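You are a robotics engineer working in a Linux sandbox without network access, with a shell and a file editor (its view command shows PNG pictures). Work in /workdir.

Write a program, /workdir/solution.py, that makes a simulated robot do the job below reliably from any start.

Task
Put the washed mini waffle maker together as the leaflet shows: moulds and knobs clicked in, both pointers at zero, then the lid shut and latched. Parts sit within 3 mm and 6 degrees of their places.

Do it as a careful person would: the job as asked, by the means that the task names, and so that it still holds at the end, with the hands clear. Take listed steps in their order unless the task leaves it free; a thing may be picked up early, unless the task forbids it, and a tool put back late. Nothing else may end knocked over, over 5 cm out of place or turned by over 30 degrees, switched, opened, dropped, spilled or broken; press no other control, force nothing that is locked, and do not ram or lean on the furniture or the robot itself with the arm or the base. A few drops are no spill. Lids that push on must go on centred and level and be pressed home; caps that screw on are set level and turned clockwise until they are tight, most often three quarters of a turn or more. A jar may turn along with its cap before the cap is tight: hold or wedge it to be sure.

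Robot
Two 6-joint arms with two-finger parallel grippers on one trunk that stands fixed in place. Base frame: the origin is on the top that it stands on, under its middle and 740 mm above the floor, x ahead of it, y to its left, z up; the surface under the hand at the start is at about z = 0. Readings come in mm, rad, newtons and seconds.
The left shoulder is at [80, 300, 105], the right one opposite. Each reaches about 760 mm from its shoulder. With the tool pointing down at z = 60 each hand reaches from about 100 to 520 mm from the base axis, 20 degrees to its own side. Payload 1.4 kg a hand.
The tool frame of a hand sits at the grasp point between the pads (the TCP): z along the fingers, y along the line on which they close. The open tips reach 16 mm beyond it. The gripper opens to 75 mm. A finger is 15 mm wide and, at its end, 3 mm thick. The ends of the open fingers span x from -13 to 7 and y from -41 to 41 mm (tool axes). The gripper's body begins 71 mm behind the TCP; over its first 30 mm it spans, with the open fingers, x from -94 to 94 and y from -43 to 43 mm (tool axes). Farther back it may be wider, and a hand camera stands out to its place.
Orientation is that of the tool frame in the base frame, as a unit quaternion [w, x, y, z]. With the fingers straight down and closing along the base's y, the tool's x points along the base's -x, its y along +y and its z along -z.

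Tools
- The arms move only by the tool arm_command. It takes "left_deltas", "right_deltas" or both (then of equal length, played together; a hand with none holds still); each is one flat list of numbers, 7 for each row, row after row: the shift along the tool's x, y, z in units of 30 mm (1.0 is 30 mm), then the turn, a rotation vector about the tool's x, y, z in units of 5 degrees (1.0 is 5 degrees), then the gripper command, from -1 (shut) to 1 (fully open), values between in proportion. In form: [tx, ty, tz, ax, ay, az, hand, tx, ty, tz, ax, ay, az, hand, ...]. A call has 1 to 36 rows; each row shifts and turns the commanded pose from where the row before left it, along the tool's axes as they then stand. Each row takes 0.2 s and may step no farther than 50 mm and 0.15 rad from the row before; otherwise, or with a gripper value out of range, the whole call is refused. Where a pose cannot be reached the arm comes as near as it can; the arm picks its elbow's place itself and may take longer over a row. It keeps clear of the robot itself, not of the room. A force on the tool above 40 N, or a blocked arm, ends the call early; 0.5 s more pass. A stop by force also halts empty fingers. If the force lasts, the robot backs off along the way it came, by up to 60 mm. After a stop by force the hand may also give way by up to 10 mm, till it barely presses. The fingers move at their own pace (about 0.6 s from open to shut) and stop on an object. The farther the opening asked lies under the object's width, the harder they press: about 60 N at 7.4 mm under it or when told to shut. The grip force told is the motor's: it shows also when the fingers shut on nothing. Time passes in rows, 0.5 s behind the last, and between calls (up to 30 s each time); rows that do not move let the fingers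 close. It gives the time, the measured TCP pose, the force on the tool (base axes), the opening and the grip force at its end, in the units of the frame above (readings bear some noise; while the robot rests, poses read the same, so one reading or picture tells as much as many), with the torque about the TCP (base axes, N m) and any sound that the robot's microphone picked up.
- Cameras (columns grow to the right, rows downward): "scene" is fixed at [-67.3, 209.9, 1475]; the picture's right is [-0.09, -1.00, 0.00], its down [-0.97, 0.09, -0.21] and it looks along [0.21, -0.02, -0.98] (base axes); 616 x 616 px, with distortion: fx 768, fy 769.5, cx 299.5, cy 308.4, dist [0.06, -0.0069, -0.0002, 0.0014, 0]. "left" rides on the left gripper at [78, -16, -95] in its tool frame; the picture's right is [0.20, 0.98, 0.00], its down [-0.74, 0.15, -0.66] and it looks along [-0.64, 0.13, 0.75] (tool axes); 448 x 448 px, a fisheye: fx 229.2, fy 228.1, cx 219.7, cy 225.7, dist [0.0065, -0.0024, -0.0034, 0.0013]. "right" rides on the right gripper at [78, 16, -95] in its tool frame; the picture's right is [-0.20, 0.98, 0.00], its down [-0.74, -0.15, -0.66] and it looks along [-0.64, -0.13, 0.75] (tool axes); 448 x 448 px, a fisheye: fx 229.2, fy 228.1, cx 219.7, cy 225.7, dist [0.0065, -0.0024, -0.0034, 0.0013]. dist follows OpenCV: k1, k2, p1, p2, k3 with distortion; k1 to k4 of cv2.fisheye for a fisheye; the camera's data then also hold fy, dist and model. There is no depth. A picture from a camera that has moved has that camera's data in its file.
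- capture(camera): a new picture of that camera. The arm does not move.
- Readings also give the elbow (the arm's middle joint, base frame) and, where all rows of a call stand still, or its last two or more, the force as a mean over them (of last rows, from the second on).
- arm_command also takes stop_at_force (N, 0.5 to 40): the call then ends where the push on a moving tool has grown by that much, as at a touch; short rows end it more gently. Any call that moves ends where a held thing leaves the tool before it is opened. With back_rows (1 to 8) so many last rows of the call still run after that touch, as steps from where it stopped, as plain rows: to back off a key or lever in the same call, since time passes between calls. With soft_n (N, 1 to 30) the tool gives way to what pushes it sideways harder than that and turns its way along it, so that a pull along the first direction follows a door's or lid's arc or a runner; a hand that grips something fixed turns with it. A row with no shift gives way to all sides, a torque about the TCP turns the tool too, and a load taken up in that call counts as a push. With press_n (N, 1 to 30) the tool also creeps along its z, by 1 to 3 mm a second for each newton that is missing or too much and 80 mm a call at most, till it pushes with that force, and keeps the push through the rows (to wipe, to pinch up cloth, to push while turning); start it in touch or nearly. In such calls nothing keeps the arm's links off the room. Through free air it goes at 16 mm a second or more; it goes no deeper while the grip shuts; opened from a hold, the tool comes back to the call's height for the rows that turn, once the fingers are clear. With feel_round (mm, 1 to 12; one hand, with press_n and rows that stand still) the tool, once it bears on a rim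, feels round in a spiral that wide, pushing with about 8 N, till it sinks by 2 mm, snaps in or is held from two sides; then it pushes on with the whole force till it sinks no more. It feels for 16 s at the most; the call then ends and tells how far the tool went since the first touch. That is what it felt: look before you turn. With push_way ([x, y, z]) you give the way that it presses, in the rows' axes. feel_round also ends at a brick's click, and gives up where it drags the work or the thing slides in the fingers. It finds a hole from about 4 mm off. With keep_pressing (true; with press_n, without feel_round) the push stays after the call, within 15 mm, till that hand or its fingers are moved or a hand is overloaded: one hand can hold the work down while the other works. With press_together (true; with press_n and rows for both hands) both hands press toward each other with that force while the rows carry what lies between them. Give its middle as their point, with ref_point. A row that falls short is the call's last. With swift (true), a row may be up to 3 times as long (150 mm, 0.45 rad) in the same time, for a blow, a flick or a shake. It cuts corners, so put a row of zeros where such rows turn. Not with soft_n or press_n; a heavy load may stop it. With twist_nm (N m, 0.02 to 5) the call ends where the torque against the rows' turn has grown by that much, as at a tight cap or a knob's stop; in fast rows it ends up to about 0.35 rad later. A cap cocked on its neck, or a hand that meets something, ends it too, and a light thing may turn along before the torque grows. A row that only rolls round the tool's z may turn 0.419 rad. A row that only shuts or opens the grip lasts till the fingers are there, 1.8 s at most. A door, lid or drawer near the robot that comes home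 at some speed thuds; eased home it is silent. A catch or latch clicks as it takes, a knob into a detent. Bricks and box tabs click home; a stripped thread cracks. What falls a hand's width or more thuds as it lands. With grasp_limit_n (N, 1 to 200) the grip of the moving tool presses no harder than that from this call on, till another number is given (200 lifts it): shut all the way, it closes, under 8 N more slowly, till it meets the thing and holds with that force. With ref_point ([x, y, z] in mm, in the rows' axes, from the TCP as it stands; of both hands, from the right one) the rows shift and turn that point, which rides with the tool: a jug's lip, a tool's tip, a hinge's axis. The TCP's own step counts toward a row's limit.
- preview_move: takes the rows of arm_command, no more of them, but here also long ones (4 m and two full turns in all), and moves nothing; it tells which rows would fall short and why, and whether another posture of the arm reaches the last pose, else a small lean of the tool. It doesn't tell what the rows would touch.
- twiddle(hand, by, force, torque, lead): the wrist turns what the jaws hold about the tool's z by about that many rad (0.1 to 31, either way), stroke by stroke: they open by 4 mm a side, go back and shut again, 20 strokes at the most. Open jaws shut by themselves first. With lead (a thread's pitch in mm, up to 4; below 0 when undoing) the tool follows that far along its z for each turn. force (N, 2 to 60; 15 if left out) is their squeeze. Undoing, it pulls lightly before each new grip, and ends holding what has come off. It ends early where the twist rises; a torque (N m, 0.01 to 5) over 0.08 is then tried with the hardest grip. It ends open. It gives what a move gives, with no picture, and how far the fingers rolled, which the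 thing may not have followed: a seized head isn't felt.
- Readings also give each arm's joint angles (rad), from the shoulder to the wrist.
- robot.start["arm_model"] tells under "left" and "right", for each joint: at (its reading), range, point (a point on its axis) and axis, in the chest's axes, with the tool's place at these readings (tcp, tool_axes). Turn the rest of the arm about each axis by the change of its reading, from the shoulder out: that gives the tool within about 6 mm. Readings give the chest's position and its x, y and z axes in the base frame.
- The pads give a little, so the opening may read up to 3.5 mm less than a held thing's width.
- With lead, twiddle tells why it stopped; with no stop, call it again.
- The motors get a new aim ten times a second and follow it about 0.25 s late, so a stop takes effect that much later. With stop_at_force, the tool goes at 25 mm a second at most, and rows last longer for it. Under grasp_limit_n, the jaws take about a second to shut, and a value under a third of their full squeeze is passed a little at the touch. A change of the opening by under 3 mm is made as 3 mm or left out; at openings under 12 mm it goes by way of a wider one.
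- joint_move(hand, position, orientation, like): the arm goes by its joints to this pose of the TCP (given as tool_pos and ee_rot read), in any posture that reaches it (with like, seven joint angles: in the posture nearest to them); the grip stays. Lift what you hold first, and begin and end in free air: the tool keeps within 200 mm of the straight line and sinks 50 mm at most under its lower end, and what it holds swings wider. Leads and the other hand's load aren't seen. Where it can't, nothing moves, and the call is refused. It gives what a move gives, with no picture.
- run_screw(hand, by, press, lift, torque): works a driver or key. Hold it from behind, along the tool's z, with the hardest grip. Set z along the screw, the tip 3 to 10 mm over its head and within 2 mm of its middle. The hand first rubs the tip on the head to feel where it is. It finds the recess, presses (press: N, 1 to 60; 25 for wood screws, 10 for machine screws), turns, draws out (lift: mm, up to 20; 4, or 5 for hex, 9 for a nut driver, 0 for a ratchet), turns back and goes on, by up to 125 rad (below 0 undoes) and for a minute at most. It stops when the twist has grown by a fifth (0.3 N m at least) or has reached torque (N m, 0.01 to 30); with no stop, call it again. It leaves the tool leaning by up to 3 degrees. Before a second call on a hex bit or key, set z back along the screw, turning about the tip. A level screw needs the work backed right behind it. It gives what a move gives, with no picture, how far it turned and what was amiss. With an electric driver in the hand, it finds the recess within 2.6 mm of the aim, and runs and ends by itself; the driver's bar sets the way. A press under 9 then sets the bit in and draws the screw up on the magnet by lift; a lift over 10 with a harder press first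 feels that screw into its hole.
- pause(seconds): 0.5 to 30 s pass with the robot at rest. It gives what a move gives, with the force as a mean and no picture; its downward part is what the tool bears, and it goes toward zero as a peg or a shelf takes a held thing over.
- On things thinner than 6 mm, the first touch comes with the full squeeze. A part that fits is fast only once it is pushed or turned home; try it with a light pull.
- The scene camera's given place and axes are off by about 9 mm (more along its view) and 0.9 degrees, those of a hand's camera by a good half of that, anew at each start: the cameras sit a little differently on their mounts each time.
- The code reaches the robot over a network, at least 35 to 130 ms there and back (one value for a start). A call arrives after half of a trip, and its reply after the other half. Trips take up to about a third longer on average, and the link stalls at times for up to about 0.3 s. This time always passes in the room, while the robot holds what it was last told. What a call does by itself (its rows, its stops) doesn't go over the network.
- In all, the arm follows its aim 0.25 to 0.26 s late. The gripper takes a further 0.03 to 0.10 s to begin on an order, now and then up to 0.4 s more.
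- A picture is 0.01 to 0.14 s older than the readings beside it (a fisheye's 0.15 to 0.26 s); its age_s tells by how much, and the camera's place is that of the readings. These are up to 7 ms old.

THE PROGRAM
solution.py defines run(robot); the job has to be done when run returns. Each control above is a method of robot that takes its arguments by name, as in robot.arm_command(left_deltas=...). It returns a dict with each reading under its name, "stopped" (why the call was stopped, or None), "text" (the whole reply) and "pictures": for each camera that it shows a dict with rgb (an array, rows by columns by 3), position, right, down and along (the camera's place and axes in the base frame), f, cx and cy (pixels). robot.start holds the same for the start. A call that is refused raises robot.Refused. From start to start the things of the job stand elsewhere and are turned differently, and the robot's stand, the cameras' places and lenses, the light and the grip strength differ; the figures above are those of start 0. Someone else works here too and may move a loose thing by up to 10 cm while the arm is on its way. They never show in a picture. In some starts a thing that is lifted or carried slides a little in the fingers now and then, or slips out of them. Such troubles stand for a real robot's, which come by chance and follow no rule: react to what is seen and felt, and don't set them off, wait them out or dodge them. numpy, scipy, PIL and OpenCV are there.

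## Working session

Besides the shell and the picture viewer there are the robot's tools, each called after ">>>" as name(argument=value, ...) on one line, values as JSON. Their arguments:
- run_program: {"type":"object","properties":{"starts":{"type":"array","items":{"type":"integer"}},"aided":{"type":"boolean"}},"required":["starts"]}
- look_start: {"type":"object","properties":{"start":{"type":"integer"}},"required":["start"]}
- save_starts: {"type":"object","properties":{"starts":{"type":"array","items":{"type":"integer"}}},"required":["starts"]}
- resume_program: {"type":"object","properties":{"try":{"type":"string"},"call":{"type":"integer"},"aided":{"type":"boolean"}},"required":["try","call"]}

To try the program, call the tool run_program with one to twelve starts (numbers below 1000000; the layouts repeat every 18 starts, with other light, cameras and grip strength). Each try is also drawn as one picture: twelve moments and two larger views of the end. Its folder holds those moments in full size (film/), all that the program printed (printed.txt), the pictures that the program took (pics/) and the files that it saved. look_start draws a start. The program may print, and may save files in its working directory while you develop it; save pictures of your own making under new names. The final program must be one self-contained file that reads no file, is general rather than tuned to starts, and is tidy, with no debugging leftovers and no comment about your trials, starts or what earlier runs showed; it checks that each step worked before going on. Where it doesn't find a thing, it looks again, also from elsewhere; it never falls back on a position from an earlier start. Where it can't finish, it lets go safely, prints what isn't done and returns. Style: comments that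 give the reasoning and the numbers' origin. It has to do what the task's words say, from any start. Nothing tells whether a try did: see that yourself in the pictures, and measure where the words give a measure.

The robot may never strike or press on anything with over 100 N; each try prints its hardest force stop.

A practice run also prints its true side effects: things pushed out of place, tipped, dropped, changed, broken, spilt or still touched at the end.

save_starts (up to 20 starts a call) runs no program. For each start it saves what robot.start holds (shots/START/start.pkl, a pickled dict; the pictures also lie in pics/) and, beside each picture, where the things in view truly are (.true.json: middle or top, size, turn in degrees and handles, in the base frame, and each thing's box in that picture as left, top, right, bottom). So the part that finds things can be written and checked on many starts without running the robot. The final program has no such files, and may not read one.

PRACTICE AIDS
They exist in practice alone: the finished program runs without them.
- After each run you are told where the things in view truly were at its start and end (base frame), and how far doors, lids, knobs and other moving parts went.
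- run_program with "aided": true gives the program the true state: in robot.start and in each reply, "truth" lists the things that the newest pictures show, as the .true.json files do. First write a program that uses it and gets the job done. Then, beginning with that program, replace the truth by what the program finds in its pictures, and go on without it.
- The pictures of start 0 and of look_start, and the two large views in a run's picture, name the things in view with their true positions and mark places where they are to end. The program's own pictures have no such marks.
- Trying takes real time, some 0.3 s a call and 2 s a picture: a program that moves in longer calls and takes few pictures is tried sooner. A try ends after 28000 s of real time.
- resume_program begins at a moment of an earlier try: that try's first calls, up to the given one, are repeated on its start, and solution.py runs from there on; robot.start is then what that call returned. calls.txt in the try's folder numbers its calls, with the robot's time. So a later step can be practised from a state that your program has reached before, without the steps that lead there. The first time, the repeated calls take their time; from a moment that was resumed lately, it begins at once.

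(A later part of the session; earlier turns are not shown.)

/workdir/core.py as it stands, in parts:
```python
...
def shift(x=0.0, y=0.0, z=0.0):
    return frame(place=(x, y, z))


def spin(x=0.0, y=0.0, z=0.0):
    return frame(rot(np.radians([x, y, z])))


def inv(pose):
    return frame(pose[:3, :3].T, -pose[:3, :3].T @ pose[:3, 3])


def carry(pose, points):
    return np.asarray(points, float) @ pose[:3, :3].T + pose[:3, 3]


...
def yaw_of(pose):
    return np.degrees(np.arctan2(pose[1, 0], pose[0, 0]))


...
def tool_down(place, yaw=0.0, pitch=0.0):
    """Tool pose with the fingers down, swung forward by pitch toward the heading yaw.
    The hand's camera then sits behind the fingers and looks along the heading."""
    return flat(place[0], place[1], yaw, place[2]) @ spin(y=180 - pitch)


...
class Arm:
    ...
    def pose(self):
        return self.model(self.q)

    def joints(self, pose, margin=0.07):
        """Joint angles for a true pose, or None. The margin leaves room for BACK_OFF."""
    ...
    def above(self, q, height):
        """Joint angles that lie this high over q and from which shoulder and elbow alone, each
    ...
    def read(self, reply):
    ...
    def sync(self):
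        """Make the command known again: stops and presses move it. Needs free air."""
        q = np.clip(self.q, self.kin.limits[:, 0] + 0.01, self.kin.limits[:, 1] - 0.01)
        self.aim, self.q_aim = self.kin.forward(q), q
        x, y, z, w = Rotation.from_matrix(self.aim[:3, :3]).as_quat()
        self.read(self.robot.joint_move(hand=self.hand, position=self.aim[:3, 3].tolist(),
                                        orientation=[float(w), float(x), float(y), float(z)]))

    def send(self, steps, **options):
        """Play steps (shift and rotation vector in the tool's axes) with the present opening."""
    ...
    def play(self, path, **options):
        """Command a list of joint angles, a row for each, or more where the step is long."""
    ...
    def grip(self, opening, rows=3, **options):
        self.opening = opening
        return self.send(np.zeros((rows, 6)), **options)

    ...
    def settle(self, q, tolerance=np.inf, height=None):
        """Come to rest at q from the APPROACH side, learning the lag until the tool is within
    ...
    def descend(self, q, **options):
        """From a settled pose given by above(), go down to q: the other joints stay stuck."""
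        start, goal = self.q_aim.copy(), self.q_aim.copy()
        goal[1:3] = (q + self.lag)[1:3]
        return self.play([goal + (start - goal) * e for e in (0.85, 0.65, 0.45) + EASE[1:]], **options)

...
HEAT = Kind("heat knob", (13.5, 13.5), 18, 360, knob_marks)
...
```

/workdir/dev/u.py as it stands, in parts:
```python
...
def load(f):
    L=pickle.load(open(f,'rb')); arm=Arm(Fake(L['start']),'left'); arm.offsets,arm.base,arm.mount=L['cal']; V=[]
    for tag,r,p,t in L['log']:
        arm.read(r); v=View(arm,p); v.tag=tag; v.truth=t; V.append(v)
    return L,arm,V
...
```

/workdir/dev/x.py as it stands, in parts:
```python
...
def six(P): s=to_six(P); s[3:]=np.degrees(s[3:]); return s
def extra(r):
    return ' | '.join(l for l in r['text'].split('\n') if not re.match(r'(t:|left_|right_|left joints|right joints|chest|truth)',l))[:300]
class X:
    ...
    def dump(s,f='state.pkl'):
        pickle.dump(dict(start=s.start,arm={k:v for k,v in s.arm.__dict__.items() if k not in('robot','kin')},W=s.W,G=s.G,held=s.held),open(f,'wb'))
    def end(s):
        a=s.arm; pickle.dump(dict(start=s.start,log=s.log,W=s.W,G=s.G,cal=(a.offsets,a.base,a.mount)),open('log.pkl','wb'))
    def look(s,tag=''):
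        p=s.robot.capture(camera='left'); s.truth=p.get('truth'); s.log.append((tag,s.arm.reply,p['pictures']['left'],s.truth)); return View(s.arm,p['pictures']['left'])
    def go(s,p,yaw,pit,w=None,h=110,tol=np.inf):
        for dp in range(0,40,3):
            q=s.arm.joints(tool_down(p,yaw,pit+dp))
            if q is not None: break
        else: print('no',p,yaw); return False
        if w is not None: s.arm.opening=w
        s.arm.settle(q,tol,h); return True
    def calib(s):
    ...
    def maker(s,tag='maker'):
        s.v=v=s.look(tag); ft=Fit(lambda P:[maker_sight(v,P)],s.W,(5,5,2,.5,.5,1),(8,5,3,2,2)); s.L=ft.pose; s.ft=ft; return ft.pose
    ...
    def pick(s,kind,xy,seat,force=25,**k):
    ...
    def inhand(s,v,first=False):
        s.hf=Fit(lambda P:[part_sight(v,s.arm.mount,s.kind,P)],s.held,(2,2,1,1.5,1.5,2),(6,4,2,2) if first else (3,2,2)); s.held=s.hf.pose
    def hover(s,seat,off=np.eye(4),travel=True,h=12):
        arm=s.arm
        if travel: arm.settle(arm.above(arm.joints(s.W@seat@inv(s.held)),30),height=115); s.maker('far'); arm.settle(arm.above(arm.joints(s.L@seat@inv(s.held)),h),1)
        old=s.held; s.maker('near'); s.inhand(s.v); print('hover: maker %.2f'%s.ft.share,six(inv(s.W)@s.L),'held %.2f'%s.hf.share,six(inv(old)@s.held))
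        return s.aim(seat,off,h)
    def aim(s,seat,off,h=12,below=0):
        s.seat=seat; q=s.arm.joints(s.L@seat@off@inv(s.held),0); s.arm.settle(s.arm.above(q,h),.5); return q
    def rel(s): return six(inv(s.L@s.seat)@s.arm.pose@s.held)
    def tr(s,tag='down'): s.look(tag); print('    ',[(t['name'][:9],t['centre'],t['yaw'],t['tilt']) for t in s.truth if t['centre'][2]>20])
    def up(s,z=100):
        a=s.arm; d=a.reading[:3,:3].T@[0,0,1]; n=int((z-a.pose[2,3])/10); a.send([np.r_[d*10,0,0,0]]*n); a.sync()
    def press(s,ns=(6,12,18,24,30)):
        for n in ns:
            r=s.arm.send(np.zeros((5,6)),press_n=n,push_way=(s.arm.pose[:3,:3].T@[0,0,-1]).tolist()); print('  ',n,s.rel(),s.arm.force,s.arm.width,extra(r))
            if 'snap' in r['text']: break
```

```bash
cd /workdir && cat dev/x.py dev/u.py dev/show.py dev/build.py solution.py
```

```text
"""experiment helpers (aided)"""
import sys,time,pickle,os,re; sys.path.insert(0,'/workdir')
from core import *
np.set_printoptions(precision=1,suppress=True,linewidth=160)
def six(P): s=to_six(P); s[3:]=np.degrees(s[3:]); return s
def extra(r):
    return ' | '.join(l for l in r['text'].split('\n') if not re.match(r'(t:|left_|right_|left joints|right joints|chest|truth)',l))[:300]
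class X:
    def __init__(s,robot,state=None):
        s.robot=robot; s.log=[]
        if state:
            D=pickle.load(open(state,'rb')); s.start=D['start']
            real=robot.start
            class F: start=D['start']
            s.arm=Arm(F,'left'); s.arm.robot=robot; s.arm.__dict__.update(D['arm']); s.W=D['W']; s.G=D['G']; s.held=D['held']
        else: s.start=robot.start; s.arm=Arm(robot,'left'); s.arm.sync(); s.held=None
    def dump(s,f='state.pkl'):
        pickle.dump(dict(start=s.start,arm={k:v for k,v in s.arm.__dict__.items() if k not in('robot','kin')},W=s.W,G=s.G,held=s.held),open(f,'wb'))
    def end(s):
        a=s.arm; pickle.dump(dict(start=s.start,log=s.log,W=s.W,G=s.G,cal=(a.offsets,a.base,a.mount)),open('log.pkl','wb'))
    def look(s,tag=''):
        p=s.robot.capture(camera='left'); s.truth=p.get('truth'); s.log.append((tag,s.arm.reply,p['pictures']['left'],s.truth)); return View(s.arm,p['pictures']['left'])
    def go(s,p,yaw,pit,w=None,h=110,tol=np.inf):
        for dp in range(0,40,3):
            q=s.arm.joints(tool_down(p,yaw,pit+dp))
            if q is not None: break
        else: print('no',p,yaw); return False
        if w is not None: s.arm.opening=w
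        s.arm.settle(q,tol,h); return True
    def calib(s):
        arm=s.arm; V=[]
        for r,az,w in [(230,-50,50),(250,-78,0),(400,-68,25),(390,-42,75)]:
            p=np.r_[arm.foot+r*np.array([np.cos(np.radians(az)),np.sin(np.radians(az))]),135]
            if s.go(p,az,0,w): V.append(s.look('survey'))
        calibrate_mount(arm,V)
        s.go((330,340,130),0,3); v=s.look('maker'); ft=search_maker(v); S=[(v.q,inv(ft.pose)@v.camera)]; W,e=calibrate_arm(arm,S)
        for p,y,pit in [((10,-20,130),0,10),((-100,-30,120),30,0),((-30,-190,110),55,3),((-60,-50,120),-65,3),((30,-130,170),10,22)]:
            if s.go(carry(W,p),yaw_of(W)+y,pit):
                v=s.look('maker'); ft=Fit(lambda P:[maker_sight(v,P)],W,(20,20,20,5,5,5),(10,6,4,3,2,2))
                if ft.share<.7: ft=search_maker(v)
                S.append((v.q,inv(ft.pose)@v.camera)); W,e=calibrate_arm(arm,S)
        s.W=W; mk=s.start['truth'][0]; Wt=flat(*mk['centre'][:2],mk['yaw']+90)@shift(23.5,11.5)
        s.G=shift(*(W-Wt)[:2,3])
    def maker(s,tag='maker'):
        s.v=v=s.look(tag); ft=Fit(lambda P:[maker_sight(v,P)],s.W,(5,5,2,.5,.5,1),(8,5,3,2,2)); s.L=ft.pose; s.ft=ft; return ft.pose
    def grasp(s,kind,P,seat,tips=5.5,least=0):
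        best=None
        for pit in range(least,30,3):
            for a in np.arange(0,360,kind.period if kind.period in(90,180) else 15):
                g=tool_down((0,0,tips+4*np.cos(np.radians(pit))+5*np.sin(np.radians(pit))),a,pit)@shift(-2,0,-12)
                qs=[s.arm.joints(P@g,.12)]
                if qs[0] is None: continue
                for b in (np.arange(0,360,kind.period) if kind.period else -a+np.arange(-30,31,15)):
                    q=s.arm.joints(seat@spin(z=b)@g,.12)
                    if q is not None:
                        c=abs(wrap(a+b))*2+np.degrees(abs(qs[0][5]))*.5+pit
                        if best is None or c<best[0]: best=(c,g,seat@spin(z=b))
        return best[1:]
    def pick(s,kind,xy,seat,force=25,**k):
        arm=s.arm; nm={'mould':'mini mould'}.get(kind.name,kind.name); P=s.G@flat(*xy)
        t=min([t for t in s.start['truth'] if t['name']==nm] or [dict(centre=xy,yaw=-90)],key=lambda t:np.hypot(t['centre'][0]-xy[0],t['centre'][1]-xy[1]))
        P=s.G@flat(*t['centre'][:2],t['yaw']+90)
        g,_=s.grasp(kind,P,s.W@seat,**k); arm.opening=75
        arm.settle(arm.joints(shift(z=60)@P@g,0),height=115); v=s.look('pre')
        c=[(sc-gap(Q,P)/400,Q) for k_,Q,sc in candidates(v) if k_.marks is kind.marks and gap(Q,P)<(110 if kind is MOULD else 30)]; Q=max(c,key=lambda a:a[0])[1]
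        if kind.period==360: Q=Q@spin(z=pointer_of(v,v.camera,Q)[0])
        ft=fit_part(v,kind,Q); P=flat(*ft.pose[:2,3],yaw_of(ft.pose)); g,goal=s.grasp(kind,P,s.W@seat,**k)
        arm.settle(arm.above(arm.joints(P@g),28),1); v=s.look('hover'); ft=fit_part(v,kind,P); P=flat(*ft.pose[:2,3],yaw_of(ft.pose),ft.pose[2,3])
        q=arm.joints(P@g); arm.settle(arm.above(q,28),.7); arm.descend(q)
        print('pick',kind.name,'share %.2f z %.1f'%(ft.share,P[2,3]),'miss',six(inv(P@g)@arm.pose))
        held=inv(arm.pose)@P; r=arm.grip(0,6,grasp_limit_n=force); print('  width',arm.width,r['left_finger_force'],extra(r))
        arm.move([arm.raised(arm.q,z) for z in (45,70,95)]); s.kind=kind
        s.held=held; v=s.look('held'); s.inhand(v,True); print('  held',six(inv(g)@inv(held))[:0],six(inv(held)@s.held),'share %.2f'%s.hf.share,s.hf.error[:3])
        return inv(s.W)@goal
    def inhand(s,v,first=False):
        s.hf=Fit(lambda P:[part_sight(v,s.arm.mount,s.kind,P)],s.held,(2,2,1,1.5,1.5,2),(6,4,2,2) if first else (3,2,2)); s.held=s.hf.pose
    def hover(s,seat,off=np.eye(4),travel=True,h=12):
        arm=s.arm
        if travel: arm.settle(arm.above(arm.joints(s.W@seat@inv(s.held)),30),height=115); s.maker('far'); arm.settle(arm.above(arm.joints(s.L@seat@inv(s.held)),h),1)
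        old=s.held; s.maker('near'); s.inhand(s.v); print('hover: maker %.2f'%s.ft.share,six(inv(s.W)@s.L),'held %.2f'%s.hf.share,six(inv(old)@s.held))
        return s.aim(seat,off,h)
    def aim(s,seat,off,h=12,below=0):
        s.seat=seat; q=s.arm.joints(s.L@seat@off@inv(s.held),0); s.arm.settle(s.arm.above(q,h),.5); return q
    def rel(s): return six(inv(s.L@s.seat)@s.arm.pose@s.held)
    def tr(s,tag='down'): s.look(tag); print('    ',[(t['name'][:9],t['centre'],t['yaw'],t['tilt']) for t in s.truth if t['centre'][2]>20])
    def up(s,z=100):
        a=s.arm; d=a.reading[:3,:3].T@[0,0,1]; n=int((z-a.pose[2,3])/10); a.send([np.r_[d*10,0,0,0]]*n); a.sync()
    def press(s,ns=(6,12,18,24,30)):
        for n in ns:
            r=s.arm.send(np.zeros((5,6)),press_n=n,push_way=(s.arm.pose[:3,:3].T@[0,0,-1]).tolist()); print('  ',n,s.rel(),s.arm.force,s.arm.width,extra(r))
            if 'snap' in r['text']: break
import sys,pickle,glob,time; sys.path.insert(0,'/workdir')
from core import *
np.set_printoptions(precision=2,suppress=True,linewidth=170)
class Fake:
    def __init__(s,start): s.start=start
def draw(view,sights=(),k=2,gam=.7):
    im=cv2.resize((255*(view.rgb/255.)**gam).astype(np.uint8),None,fx=k,fy=k,interpolation=cv2.INTER_CUBIC)
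    for s in sights:
        cam,m=s[0],s[1]; hits=s[2] if len(s)>2 and len(s[2])==len(m) else np.ones(len(m),bool)
        for u,h in zip(view.project(cam,m[:,:3]),hits): cv2.circle(im,tuple((((u+.5)*k-.5)*16).astype(int).tolist()),16,(0,255,0) if h else (255,0,255),-1,cv2.LINE_AA,4)
    return np.ascontiguousarray(im[::-1,::-1])
def save(f,ims,cols=None):
    if isinstance(ims,list):
        cols=cols or len(ims); ims=list(ims)
        while len(ims)%cols: ims.append(ims[0]*0)
        ims=np.vstack([np.hstack(ims[i:i+cols]) for i in range(0,len(ims),cols)])
    cv2.imwrite(f,ims[...,::-1])
def load(f):
    L=pickle.load(open(f,'rb')); arm=Arm(Fake(L['start']),'left'); arm.offsets,arm.base,arm.mount=L['cal']; V=[]
    for tag,r,p,t in L['log']:
        arm.read(r); v=View(arm,p); v.tag=tag; v.truth=t; V.append(v)
    return L,arm,V
def crop(view,cam,pt,half=40,size=320,sights=(),gam=.7):
    u=view.project(cam,pt); k=size/(2*half)
    A=np.array([[-k,0,size/2+k*u[0]],[0,-k,size/2+k*u[1]]])
    im=cv2.warpAffine((255*(view.rgb/255.)**gam).astype(np.uint8),A,(size,size),flags=cv2.INTER_CUBIC)
    for s in sights:
        c,m=s[0],s[1]; hits=s[2] if len(s)>2 and len(s[2])==len(m) else np.ones(len(m),bool)
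        for p,h in zip(view.project(c,m[:,:3]),hits): cv2.circle(im,tuple(((A@np.r_[p,1])*16).astype(int).tolist()),24,(0,255,0) if h else (255,0,255),-1,cv2.LINE_AA,4)
    return im
"""show.py run out cols half size idx... : crops about the TCP of logged pictures"""
from u import *
L,arm,V=load(f'runs/{sys.argv[1]}/log.pkl'); cols,half,size=map(int,sys.argv[2:5]); ims=[]
ix=[int(a) for a in sys.argv[5:]] or range(len(V))
for i in ix:
    v=V[i]; im=crop(v,arm.mount,np.array([0,0,25.]),half,size); cv2.putText(im,'%d %s'%(i,v.tag),(3,14),0,.5,(0,255,255)); ims.append(im)
save('v/a.png',ims,cols)
import glob,sys
s=''.join(open(f).read() for f in sorted(glob.glob('/workdir/src/*.py'))).rstrip()+'\n'
open('/workdir/core.py','w').write(s)
if len(sys.argv)>1: open('/workdir/solution.py','w').write(s)
import sys; sys.path.insert(0,'/workdir/dev')
from x import *
def run(robot):
    x=X(robot); arm=x.arm
    R=Arm(robot,'right'); R.sync(); out=[]
    P=tool_down((330,-180,300),65,70); R.opening=75; q=R.joints(P,0); print(q)
    R.move([R.raised(R.q,200)]); R.settle(q)
    for yaw,w in ((0,75),(0,24),(-90,24),(-90,75),(60,24)):
        x.go((330,70,130),yaw,0,w); R.read(arm.reply); out.append((arm.reply,robot.capture(camera='right')['pictures']['right'],robot.capture(camera='scene')['pictures']['scene']))
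    pickle.dump((robot.start,out),open('shape.pkl','wb'))
```

View /workdir/start0/pics/000_scene.png

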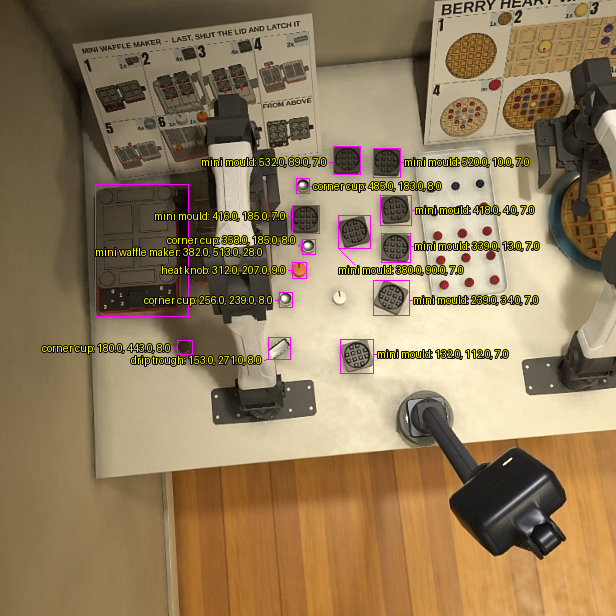

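```bash
cd /workdir && python - <<'E'
import json,glob
for s in range(18):
    f=glob.glob(f'shots/{s}/pics/*scene.true.json')+glob.glob(f'shots/{s}/*scene*.true.json')
    t=json.load(open(f[0]))
    if isinstance(t,dict): t=t.get('things',t)
    if s==0: print(t[:2])
    print(s,' '.join('%s(%d,%d,%d)'%(x['name'].split()[-1][:4] if 'knob' not in x['name'] else x['name'][:4],x['centre'][0],x['centre'][1],wrapy) for x in t for wrapy in [(x['yaw']+90+180)%360-180]))
E
```

```text
[{'name': 'mini waffle maker', 'centre': [382.0, 513.0, 28.0], 'size': [177.0, 256.0, 55.0], 'yaw': -92.0, 'tilt': 0, 'foot_top_z': [0.0, 56.0], 'box': [95, 184, 188, 316]}, {'name': 'drip trough', 'centre': [260.0, 326.0, 8.0], 'size': [68.0, 22.0, 15.0], 'yaw': -91.0, 'tilt': 0, 'foot_top_z': [0.0, 15.0]}]
0 make(382,513,-2) trou(260,326,-1) trou(153,271,32) cup(180,443,28) cup(256,239,18) cup(358,185,3) cup(485,183,-10) moul(132,112,10) moul(239,34,-30) moul(416,185,-5) moul(339,13,-10) moul(380,90,9) moul(418,4,0) moul(532,89,-6) moul(520,10,-8) heat(312,207,-2)
1 make(385,391,8) trou(183,321,-24) trou(144,179,32) cup(246,198,38) cup(215,124,10) cup(330,63,18) cup(481,59,-13) moul(157,-10,17) moul(254,-66,-11) moul(338,-6,-2) moul(343,-83,7) moul(420,85,5) moul(431,-62,-7) moul(527,-16,-4) moul(591,-110,-20) heat(166,90,-20)
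2 make(359,398,9) trou(169,285,-1) trou(275,162,16) cup(206,182,24) cup(123,168,12) cup(330,85,-4) cup(491,65,-12) moul(140,70,-15) moul(136,-92,-15) moul(334,-15,-3) moul(249,-17,12) moul(422,87,26) moul(384,-99,-13) moul(567,3,-15) moul(464,-44,-4) heat(230,94,-5)
3 make(389,508,-3) trou(265,339,10) trou(163,243,-17) cup(174,451,26) cup(223,263,39) cup(260,204,5) cup(383,216,11) moul(145,125,-8) moul(223,61,-3) moul(325,80,-1) moul(334,1,0) moul(402,94,9) moul(410,2,-3) moul(501,81,12) moul(606,11,17) heat(331,168,29)
4 make(390,415,3) trou(274,220,-1) trou(281,134,-8) cup(202,230,25) cup(225,130,32) cup(442,109,-7) cup(411,35,-1) moul(166,36,-3) moul(155,-100,-27) moul(258,-9,20) moul(272,-102,-1) moul(430,-26,2) moul(408,-99,6) moul(553,-19,-3) moul(518,-97,-12) heat(356,1,24)
5 make(361,416,3) trou(176,295,-26) trou(267,146,4) cup(254,212,13) cup(207,219,-12) cup(340,63,-27) cup(423,133,4) moul(151,-4,-9) moul(258,-98,-3) moul(240,-19,-10) moul(340,-102,1) moul(410,50,-21) moul(428,-63,-6) moul(607,3,8) moul(529,-82,-15) heat(190,160,17)
6 make(382,488,-2) trou(185,434,1) trou(146,312,2) cup(226,325,20) cup(163,203,34) cup(257,243,28) cup(485,194,-4) moul(264,93,0) moul(132,120,-11) moul(409,163,-9) moul(327,10,8) moul(383,86,-4) moul(415,8,-3) moul(495,99,3) moul(584,63,14) heat(229,187,18)
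7 make(354,390,9) trou(267,227,0) trou(266,131,-6) cup(173,211,23) cup(200,114,-2) cup(327,80,22) cup(495,82,-10) moul(149,14,-2) moul(146,-82,-13) moul(254,-40,29) moul(338,-56,-14) moul(425,-12,9) moul(418,-96,0) moul(576,-35,0) moul(491,-96,3) heat(215,36,33)
8 make(374,480,6) trou(195,428,2) trou(162,248,11) cup(124,453,36) cup(247,281,25) cup(243,225,6) cup(492,127,-29) moul(143,110,22) moul(256,39,2) moul(343,93,-5) moul(347,-3,-2) moul(419,112,11) moul(428,1,-1) moul(572,82,-7) moul(580,-10,-2) heat(211,122,0)
9 make(373,486,-2) trou(174,448,-25) trou(158,309,-4) cup(212,331,2) cup(238,246,-37) cup(339,144,-6) cup(498,189,-3) moul(150,134,28) moul(161,19,24) moul(276,79,-6) moul(288,5,-3) moul(407,139,-26) moul(399,45,-23) moul(582,121,-14) moul(569,28,-30) heat(183,206,-28)
10 make(371,412,2) trou(264,232,-5) trou(135,220,33) cup(328,112,-24) cup(188,107,4) cup(462,118,14) cup(497,61,-27) moul(127,34,23) moul(181,-80,-23) moul(328,-22,-5) moul(323,-102,0) moul(413,42,30) moul(418,-67,-7) moul(576,-5,27) moul(583,-114,-20) heat(107,154,-9)
11 make(388,477,-2) trou(202,415,-8) trou(261,221,-2) cup(139,417,-28) cup(175,299,-20) cup(373,187,-11) cup(446,165,-21) moul(208,92,8) moul(196,14,-7) moul(337,77,-9) moul(333,4,0) moul(432,83,2) moul(423,7,-1) moul(625,100,-11) moul(537,71,-34) heat(215,184,-10)
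12 make(367,491,13) trou(267,327,0) trou(157,322,-14) cup(138,447,7) cup(205,229,-19) cup(358,196,-25) cup(467,193,-21) moul(128,160,24) moul(188,54,11) moul(304,86,-15) moul(344,-1,-3) moul(411,97,-11) moul(416,17,1) moul(489,90,-7) moul(602,18,9) heat(211,156,-6)
13 make(396,391,2) trou(180,344,-23) trou(284,183,18) cup(184,229,4) cup(253,261,1) cup(307,100,1) cup(392,91,31) moul(153,27,-20) moul(258,-86,4) moul(324,-7,-3) moul(343,-85,7) moul(429,-16,-3) moul(419,-96,-1) moul(592,-29,-36) moul(495,-90,5) heat(220,62,2)
14 make(391,471,0) trou(167,386,12) trou(263,252,9) cup(221,405,20) cup(201,315,-29) cup(332,154,10) cup(534,141,-16) moul(142,183,13) moul(144,80,-15) moul(278,80,-1) moul(305,9,2) moul(423,116,8) moul(421,0,-4) moul(633,125,6) moul(539,4,5) heat(227,178,35)
15 make(352,510,6) trou(168,452,7) trou(263,247,-2) cup(175,386,6) cup(326,122,-20) cup(473,158,16) moul(156,132,-1) moul(216,8,35) moul(400,195,-20) moul(315,41,-9) moul(421,90,-6) moul(409,3,9) moul(509,79,5) moul(612,3,-29) heat(154,250,-29) time(251,146,-29)
16 make(391,408,-2) trou(213,355,-12) trou(265,199,-2) cup(304,124,-4) cup(237,135,2) cup(323,60,-5) cup(521,79,4) moul(135,34,18) moul(225,-7,1) moul(339,-16,9) moul(337,-101,-1) moul(431,-14,5) moul(412,-99,11) moul(403,70,32) moul(562,-50,-14) heat(117,176,-28)
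17 make(381,409,5) trou(275,254,3) trou(270,133,-6) cup(183,214,-32) cup(175,96,-8) cup(440,93,-32) cup(365,115,-10) moul(182,-14,11) moul(170,-112,22) moul(341,-16,-12) moul(333,-96,0) moul(421,15,-3) moul(414,-95,7) moul(546,-13,5) moul(642,-68,-22) heat(224,55,-21)
```

```bash
cd /workdir && python - <<'E'
import re
s=open('dev/x.py').read()
old=s[s.index("    def up(s,z=100):"):s.index("    def press(")]
new='''    def up(s,z=100,opening=None):
        a=s.arm
        if opening is not None: a.opening=opening; a.grip(opening,3)
        for i in range(12):
            if a.pose[2,3]>z: break
            d=a.reading[:3,:3].T@[0,0,1]; a.send([np.r_[d*8,0,0,0]]*2)
        a.sync()
'''
open('dev/x.py','w').write(s.replace(old,new))
E
cat > solution.py <<'E'
import sys; sys.path.insert(0,'/workdir/dev')
from x import *
def run(robot):
    x=X(robot); arm=x.arm; x.calib(); x.dump('s0.pkl'); print(six(x.W))
    seat=shift(-130,46.6,38.6)
    goal=x.pick(HEAT,(215,184),seat,least=12)
    q=x.hover(goal,h=22); x.look('h')
    x.dump('s1.pkl')
    r=arm.descend(arm.joints(x.L@goal@shift(z=2)@inv(x.held),0)); print(x.rel(),arm.force,extra(r)); x.tr()
    x.press(); x.tr()
    x.up(85,arm.width+8); x.tr('after'); 
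    x.go(carry(x.W,(-140,30,100)),0,10,75); x.tr('after')
    x.end()
E
```

```text
(no output)
```

>>> run_program(starts=[29], aided=true)

```text
start 29: the program ran to its end; ended at 107 s after 59 calls; force stops 0; side effects: none; picture: runs/015_start29/film.png
truly, at the start (base frame, mm): mini waffle maker middle [388.0, 477.0, 28.0], turned -92.0 degrees; drip trough middle [202.0, 415.0, 8.0], turned -98.0 degrees; drip trough middle [261.0, 221.0, 8.0], turned -92.0 degrees; corner cup middle [139.0, 417.0, 8.0], turned -118.0 degrees; corner cup middle [175.0, 299.0, 8.0], turned -110.0 degrees; corner cup middle [373.0, 187.0, 8.0], turned -101.0 degrees; corner cup middle [446.0, 165.0, 8.0], turned -111.0 degrees; mini mould middle [208.0, 92.0, 7.0], turned -82.0 degrees; mini mould middle [196.0, 14.0, 7.0], turned -97.0 degrees; mini mould middle [337.0, 77.0, 7.0], turned -99.0 degrees; mini mould middle [333.0, 4.0, 7.0], turned -90.0 degrees; mini mould middle [432.0, 83.0, 7.0], turned -88.0 degrees; mini mould middle [423.0, 7.0, 7.0], turned -91.0 degrees; mini mould middle [625.0, 100.0, 7.0], turned -101.0 degrees; mini mould middle [537.0, 71.0, 7.0], turned -124.0 degrees; heat knob middle [215.0, 184.0, 9.0], turned -100.0 degrees
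truly, at the end (base frame, mm): mini waffle maker middle [388.0, 477.0, 28.0], turned -92.0 degrees; drip trough middle [202.0, 415.0, 8.0], turned -98.0 degrees; drip trough middle [261.0, 221.0, 8.0], turned -92.0 degrees; corner cup middle [139.0, 417.0, 8.0], turned -118.0 degrees; corner cup middle [175.0, 299.0, 8.0], turned -110.0 degrees; corner cup middle [373.0, 187.0, 8.0], turned -101.0 degrees; corner cup middle [446.0, 165.0, 8.0], turned -111.0 degrees; mini mould middle [208.0, 92.0, 7.0], turned -82.0 degrees; mini mould middle [196.0, 14.0, 7.0], turned -97.0 degrees; mini mould middle [337.0, 77.0, 7.0], turned -99.0 degrees; mini mould middle [333.0, 4.0, 7.0], turned -90.0 degrees; mini mould middle [432.0, 83.0, 7.0], turned -88.0 degrees; mini mould middle [423.0, 7.0, 7.0], turned -91.0 degrees; mini mould middle [625.0, 100.0, 7.0], turned -101.0 degrees; mini mould middle [537.0, 71.0, 7.0], turned -124.0 degrees; heat knob middle [285.0, 538.0, 47.0], turned -91.0 degrees
[420.4 486.7   0.    0.    0.   -2.2]
pick heat knob share 0.68 z 0.8 miss [ 2.   0.3 -1.1 -0.5  0.2  0.2]
  width 25.9 21.4 
  held [] [ 0.4  1.1  0.7 -0.1  0.7  0.2] share 0.70 [0.9 0.4 0.7]
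hover: maker 0.85 [ 2.   3.  -0.2  0.1  0.2 -0.3] held 0.83 [-1.1 -0.2  0.6 -0.1  0.3 -0. ]
[0.6 0.8 2.7 0.3 0.1 0.1] [-4.3 -3.3 -1.6] 
     [('mini waff', [388.0, 477.0, 28.0], -92.0, 0), ('heat knob', [285.0, 537.0, 48.0], -92.0, 0)]
   6 [0.6 0.8 0.8 0.3 0.2 0.1] [0.  1.  7.5] 25.9 
   12 [0.4 1.2 0.1 0.3 0.2 0.5] [ 1.   2.1 14. ] 25.9 
   18 [ 0.7  1.2 -2.4  0.6 -0.2  0.6] [-0.7  1.1 16. ] 26.3 
   24 [ 1.3  1.5 -7.1  1.1 -0.6  0.8] [-0.7  0.  23. ] 26.3 
   30 [-0.2  0.1 -9.7  1.2 -0.8  0.8] [-2.2 -1.7 28.8] 26.3 
     [('mini waff', [388.0, 477.0, 28.0], -92.0, 0), ('heat knob', [285.0, 537.0, 47.0], -91.0, 2)]
     [('mini waff', [388.0, 477.0, 28.0], -92.0, 0), ('heat knob', [285.0, 538.0, 47.0], -91.0, 0)]
     [('mini waff', [388.0, 477.0, 28.0], -92.0, 0), ('heat knob', [285.0, 538.0, 47.0], -91.0, 0)]
```

```bash
cd /workdir && python - <<'E'
import sys; sys.path.insert(0,'dev')
from u import *
L,arm,V=load('runs/015_start29/log.pkl')
print([(i,v.tag) for i,v in enumerate(V)])
E
PYTHONPATH=dev python dev/show.py 015_start29 3 90 400 11 13 15 16 17 19; cat runs/015_start29/calls.txt | tail -22 | cut -c1-160
```

```text
[(0, 'survey'), (1, 'survey'), (2, 'survey'), (3, 'survey'), (4, 'maker'), (5, 'maker'), (6, 'maker'), (7, 'maker'), (8, 'maker'), (9, 'maker'), (10, 'pre'), (11, 'hover'), (12, 'held'), (13, 'far'), (14, 'near'), (15, 'h'), (16, 'down'), (17, 'down'), (18, 'after'), (19, 'after')]
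38 83.0 s arm_command
39 85.4 s arm_command
40 85.5 s capture
41 87.7 s arm_command
42 87.8 s capture
43 89.3 s arm_command
44 90.9 s arm_command
45 92.5 s arm_command
46 94.1 s arm_command
47 95.7 s arm_command
48 95.8 s capture
49 97.0 s arm_command
50 98.0 s arm_command
51 99.1 s arm_command
52 100.1 s arm_command
53 101.1 s arm_command
54 102.1 s arm_command
55 103.1 s arm_command
56 103.9 s joint_move
57 104.0 s capture
58 107.0 s arm_command
59 107.1 s captureTraceback (most recent call last):
  File "/workdir/dev/show.py", line 2, in <module>
    from u import *
  File "/workdir/dev/u.py", line 2, in <module>
    from core import *
  File "/workdir/core.py", line 1, in <module>
    import cv2
ModuleNotFoundError: No module named 'cv2'
```

View /workdir/v/a.png

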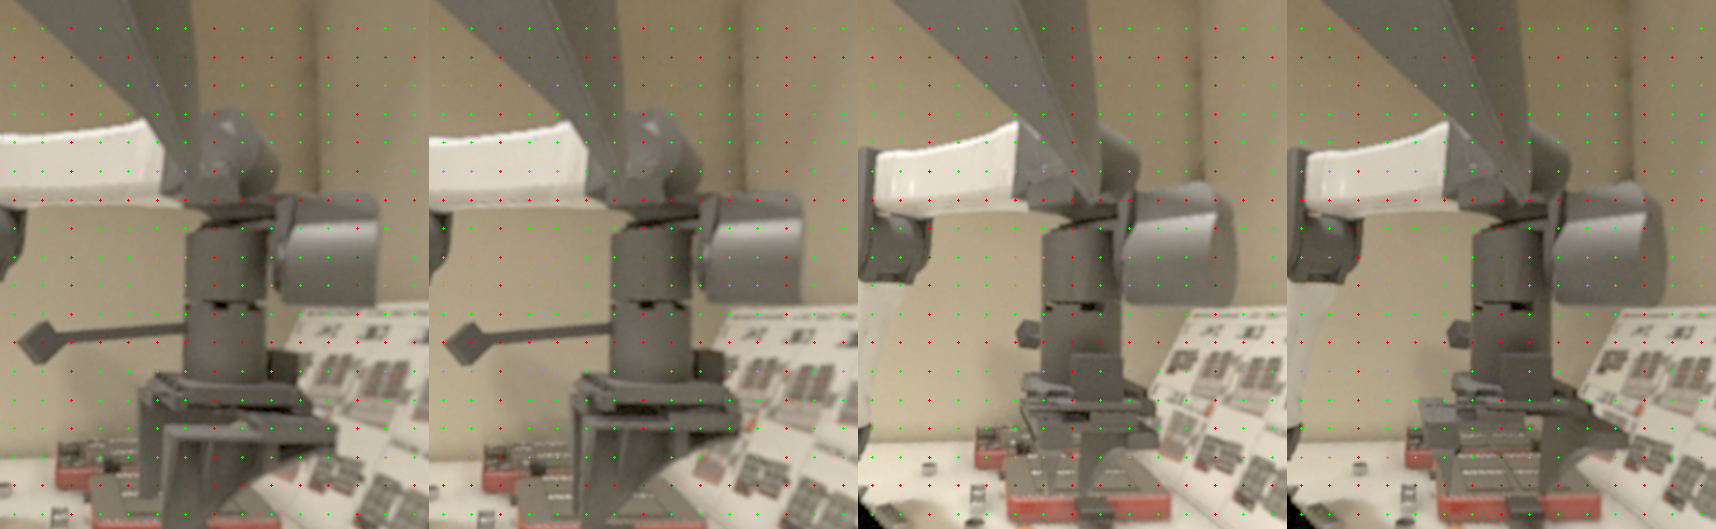

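```bash
cd /workdir && python dev/show.py 015_start29 3 90 400 11 13 15 16 17 19
```

```text
(no output)
```

View /workdir/v/a.png

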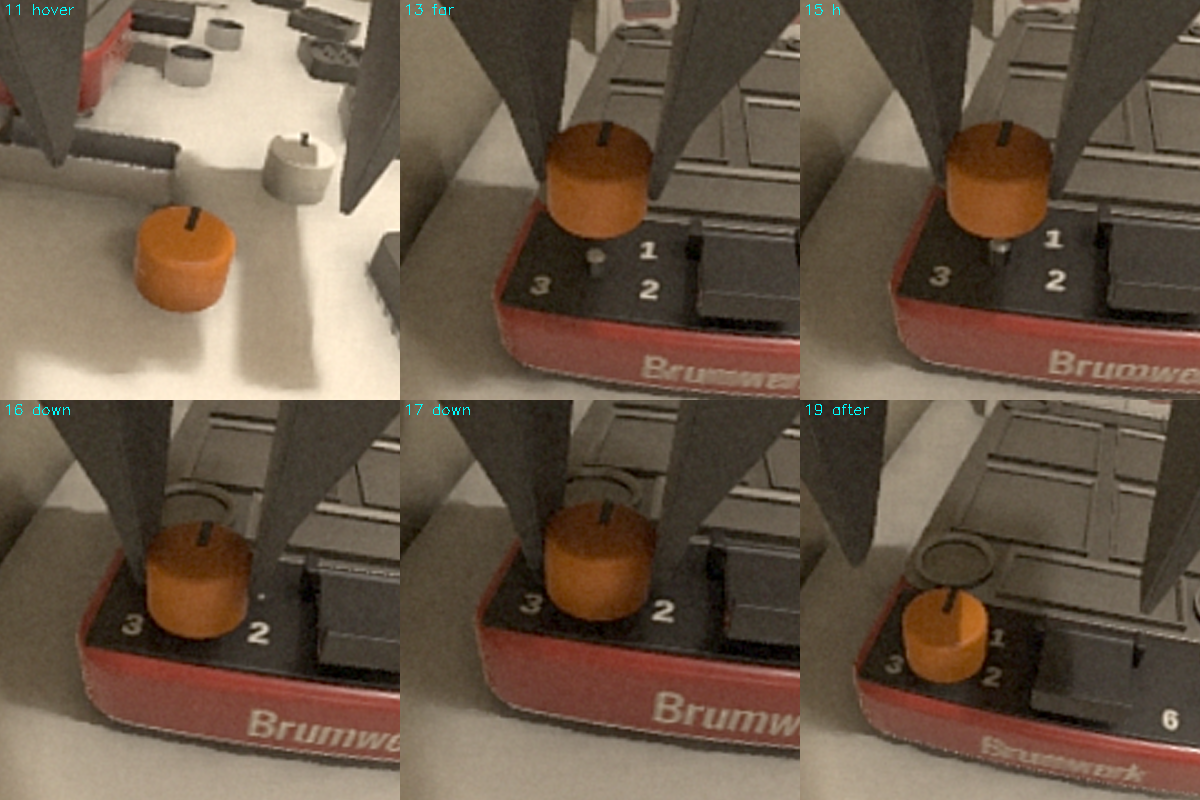

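```bash
cd /workdir && cat > solution.py <<'E'
import sys; sys.path.insert(0,'/workdir/dev')
from x import *
def run(robot):
    x=X(robot,'/workdir/runs/015_start29/s1.pkl'); arm=x.arm; x.kind=HEAT
    goal=shift(-130,46.6,38.6); x.seat=goal
    r=arm.grip(0,4,grasp_limit_n=200); print(r['left_finger_force'],arm.width)
    x.maker(); x.inhand(x.v); q=x.aim(goal,np.eye(4),22)
    r=arm.descend(arm.joints(x.L@goal@shift(z=2)@inv(x.held),0)); print(x.rel(),arm.force,extra(r)); x.tr()
    x.press((10,15,20,25,30,30)); x.tr()
    x.up(85,arm.width+8); x.tr('after'); 
    x.go(carry(x.W,(-140,30,100)),0,10,75); x.tr('after'); x.dump('s2.pkl')
    x.end()
E
```

```text
(no output)
```

>>> resume_program(try="015_start29", call=40, aided=true)

```text
start 29: the program ran to its end; ended at 106 s after 18 calls; force stops 0; side effects: none; picture: runs/016_start29/film.png
truly, at the start (base frame, mm): mini waffle maker middle [388.0, 477.0, 28.0], turned -92.0 degrees; drip trough middle [202.0, 415.0, 8.0], turned -98.0 degrees; drip trough middle [261.0, 221.0, 8.0], turned -92.0 degrees; corner cup middle [139.0, 417.0, 8.0], turned -118.0 degrees; corner cup middle [175.0, 299.0, 8.0], turned -110.0 degrees; corner cup middle [373.0, 187.0, 8.0], turned -101.0 degrees; corner cup middle [446.0, 165.0, 8.0], turned -111.0 degrees; mini mould middle [208.0, 92.0, 7.0], turned -82.0 degrees; mini mould middle [196.0, 14.0, 7.0], turned -97.0 degrees; mini mould middle [337.0, 77.0, 7.0], turned -99.0 degrees; mini mould middle [333.0, 4.0, 7.0], turned -90.0 degrees; mini mould middle [432.0, 83.0, 7.0], turned -88.0 degrees; mini mould middle [423.0, 7.0, 7.0], turned -91.0 degrees; mini mould middle [625.0, 100.0, 7.0], turned -101.0 degrees; mini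 mould middle [537.0, 71.0, 7.0], turned -124.0 degrees; heat knob middle [215.0, 184.0, 9.0], turned -100.0 degrees
truly, at the end (base frame, mm): mini waffle maker middle [388.0, 477.0, 28.0], turned -92.0 degrees; drip trough middle [202.0, 415.0, 8.0], turned -98.0 degrees; drip trough middle [261.0, 221.0, 8.0], turned -92.0 degrees; corner cup middle [139.0, 417.0, 8.0], turned -118.0 degrees; corner cup middle [175.0, 299.0, 8.0], turned -110.0 degrees; corner cup middle [373.0, 187.0, 8.0], turned -101.0 degrees; corner cup middle [446.0, 165.0, 8.0], turned -111.0 degrees; mini mould middle [208.0, 92.0, 7.0], turned -82.0 degrees; mini mould middle [196.0, 14.0, 7.0], turned -97.0 degrees; mini mould middle [337.0, 77.0, 7.0], turned -99.0 degrees; mini mould middle [333.0, 4.0, 7.0], turned -90.0 degrees; mini mould middle [432.0, 83.0, 7.0], turned -88.0 degrees; mini mould middle [423.0, 7.0, 7.0], turned -91.0 degrees; mini mould middle [625.0, 100.0, 7.0], turned -101.0 degrees; mini mould middle [537.0, 71.0, 7.0], turned -124.0 degrees; heat knob middle [285.0, 537.0, 46.0], turned -92.0 degrees
57.0 25.9
[-0.2  0.1  2.4  0.2  0.1  0. ] [-3.9 -4.2 -1.5] 
     [('mini waff', [388.0, 477.0, 28.0], -92.0, 0), ('heat knob', [285.0, 538.0, 48.0], -93.0, 1)]
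   10 [0.1 0.4 0.1 0.2 0.2 0.3] [ 0.3  2.1 10.3] 25.9 
   15 [ 0.   0.5 -0.2  0.3  0.   0.4] [ 0.6  2.1 14.9] 25.9 
   20 [-0.3  0.4 -1.3  0.6 -0.3  0.5] [-0.7  0.7 19.8] 25.9 heard: snap
     [('mini waff', [388.0, 477.0, 28.0], -92.0, 0), ('heat knob', [285.0, 537.0, 46.0], -92.0, 1)]
     [('mini waff', [388.0, 477.0, 28.0], -92.0, 0), ('heat knob', [285.0, 537.0, 46.0], -92.0, 0)]
     [('mini waff', [388.0, 477.0, 28.0], -92.0, 0), ('heat knob', [285.0, 537.0, 46.0], -92.0, 0)]
```

```bash
cd /workdir && tail -3 runs/016_start29/calls.txt; cat > solution.py <<'E'
import sys; sys.path.insert(0,'/workdir/dev')
from x import *
def H(t): return shift(0,-91.7,50)@spin(x=-t)@shift(0,91.7,-50)
def run(robot):
    x=X(robot,'/workdir/runs/016_start29/s2.pkl'); arm=x.arm
    x.go(carry(x.W,(0,-277,90)),yaw_of(x.W)+90,10,75); L=x.maker(); print(six(L),x.ft.share)
    g=tool_down((0,-280,33),90,10); q=arm.joints(L@g); arm.settle(arm.above(q,28),1); arm.descend(q); x.look('at')
    r=arm.grip(0,6,grasp_limit_n=20); print(arm.width,extra(r)); x.dump('s3.pkl')
    for t0 in (0,10,20):
        path=[arm.joints(L@tool_down(carry(H(t),g[:3,3]),90,10),0) for t in np.arange(t0+2.5,t0+10.1,2.5)]
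        r=arm.play([q for q in path if q is not None]); print(t0+10,carry(inv(L),arm.pose[:3,3]),arm.force,extra(r)); x.look('lift')
    r=arm.grip(75,6); print(carry(inv(L),arm.pose[:3,3]),arm.force,extra(r)); x.look('open'); r=robot.pause(seconds=3); print(extra(r)); x.look('open')
    x.end()
E
```

```text
56 102.8 s capture
57 106.0 s arm_command
58 106.1 s capture
```

>>> resume_program(try="016_start29", call=58, aided=true)

```text
start 29: the program ran to its end; ended at 139 s after 19 calls; force stops 0; side effects: none; picture: runs/017_start29/film.png
truly, at the start (base frame, mm): mini waffle maker middle [388.0, 477.0, 28.0], turned -92.0 degrees; drip trough middle [202.0, 415.0, 8.0], turned -98.0 degrees; drip trough middle [261.0, 221.0, 8.0], turned -92.0 degrees; corner cup middle [139.0, 417.0, 8.0], turned -118.0 degrees; corner cup middle [175.0, 299.0, 8.0], turned -110.0 degrees; corner cup middle [373.0, 187.0, 8.0], turned -101.0 degrees; corner cup middle [446.0, 165.0, 8.0], turned -111.0 degrees; mini mould middle [208.0, 92.0, 7.0], turned -82.0 degrees; mini mould middle [196.0, 14.0, 7.0], turned -97.0 degrees; mini mould middle [337.0, 77.0, 7.0], turned -99.0 degrees; mini mould middle [333.0, 4.0, 7.0], turned -90.0 degrees; mini mould middle [432.0, 83.0, 7.0], turned -88.0 degrees; mini mould middle [423.0, 7.0, 7.0], turned -91.0 degrees; mini mould middle [625.0, 100.0, 7.0], turned -101.0 degrees; mini mould middle [537.0, 71.0, 7.0], turned -124.0 degrees; heat knob middle [215.0, 184.0, 9.0], turned -100.0 degrees
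truly, at the end (base frame, mm): mini waffle maker middle [388.0, 477.0, 28.0], turned -93.0 degrees; drip trough middle [202.0, 415.0, 8.0], turned -98.0 degrees; drip trough middle [261.0, 221.0, 8.0], turned -92.0 degrees; corner cup middle [139.0, 417.0, 8.0], turned -118.0 degrees; corner cup middle [175.0, 299.0, 8.0], turned -110.0 degrees; corner cup middle [373.0, 187.0, 8.0], turned -101.0 degrees; corner cup middle [446.0, 165.0, 8.0], turned -111.0 degrees; mini mould middle [208.0, 92.0, 7.0], turned -82.0 degrees; mini mould middle [196.0, 14.0, 7.0], turned -97.0 degrees; mini mould middle [337.0, 77.0, 7.0], turned -99.0 degrees; mini mould middle [333.0, 4.0, 7.0], turned -90.0 degrees; mini mould middle [432.0, 83.0, 7.0], turned -88.0 degrees; mini mould middle [423.0, 7.0, 7.0], turned -91.0 degrees; mini mould middle [625.0, 100.0, 7.0], turned -101.0 degrees; mini mould middle [537.0, 71.0, 7.0], turned -124.0 degrees; heat knob middle [285.0, 537.0, 46.0], turned -92.0 degrees
[417.7 485.   -1.3  -0.4   0.1  -2.1] 0.7819548872180451
42.2 
10 [   1.2 -280.6   50.7] [-3.8  1.3 -6.3] 
20 [   1.1 -278.8   78.3] [-1.5 -0.4 -7.2] 
30 [   0.3 -273.   107.6] [-0.7 -2.  -6.9] 
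[  -0.2 -268.4  116.3] [-1.  -1.8 -2.7]
```

```bash
cd /workdir && python dev/show.py 017_start29 4 200 400
```

```text
(no output)
```

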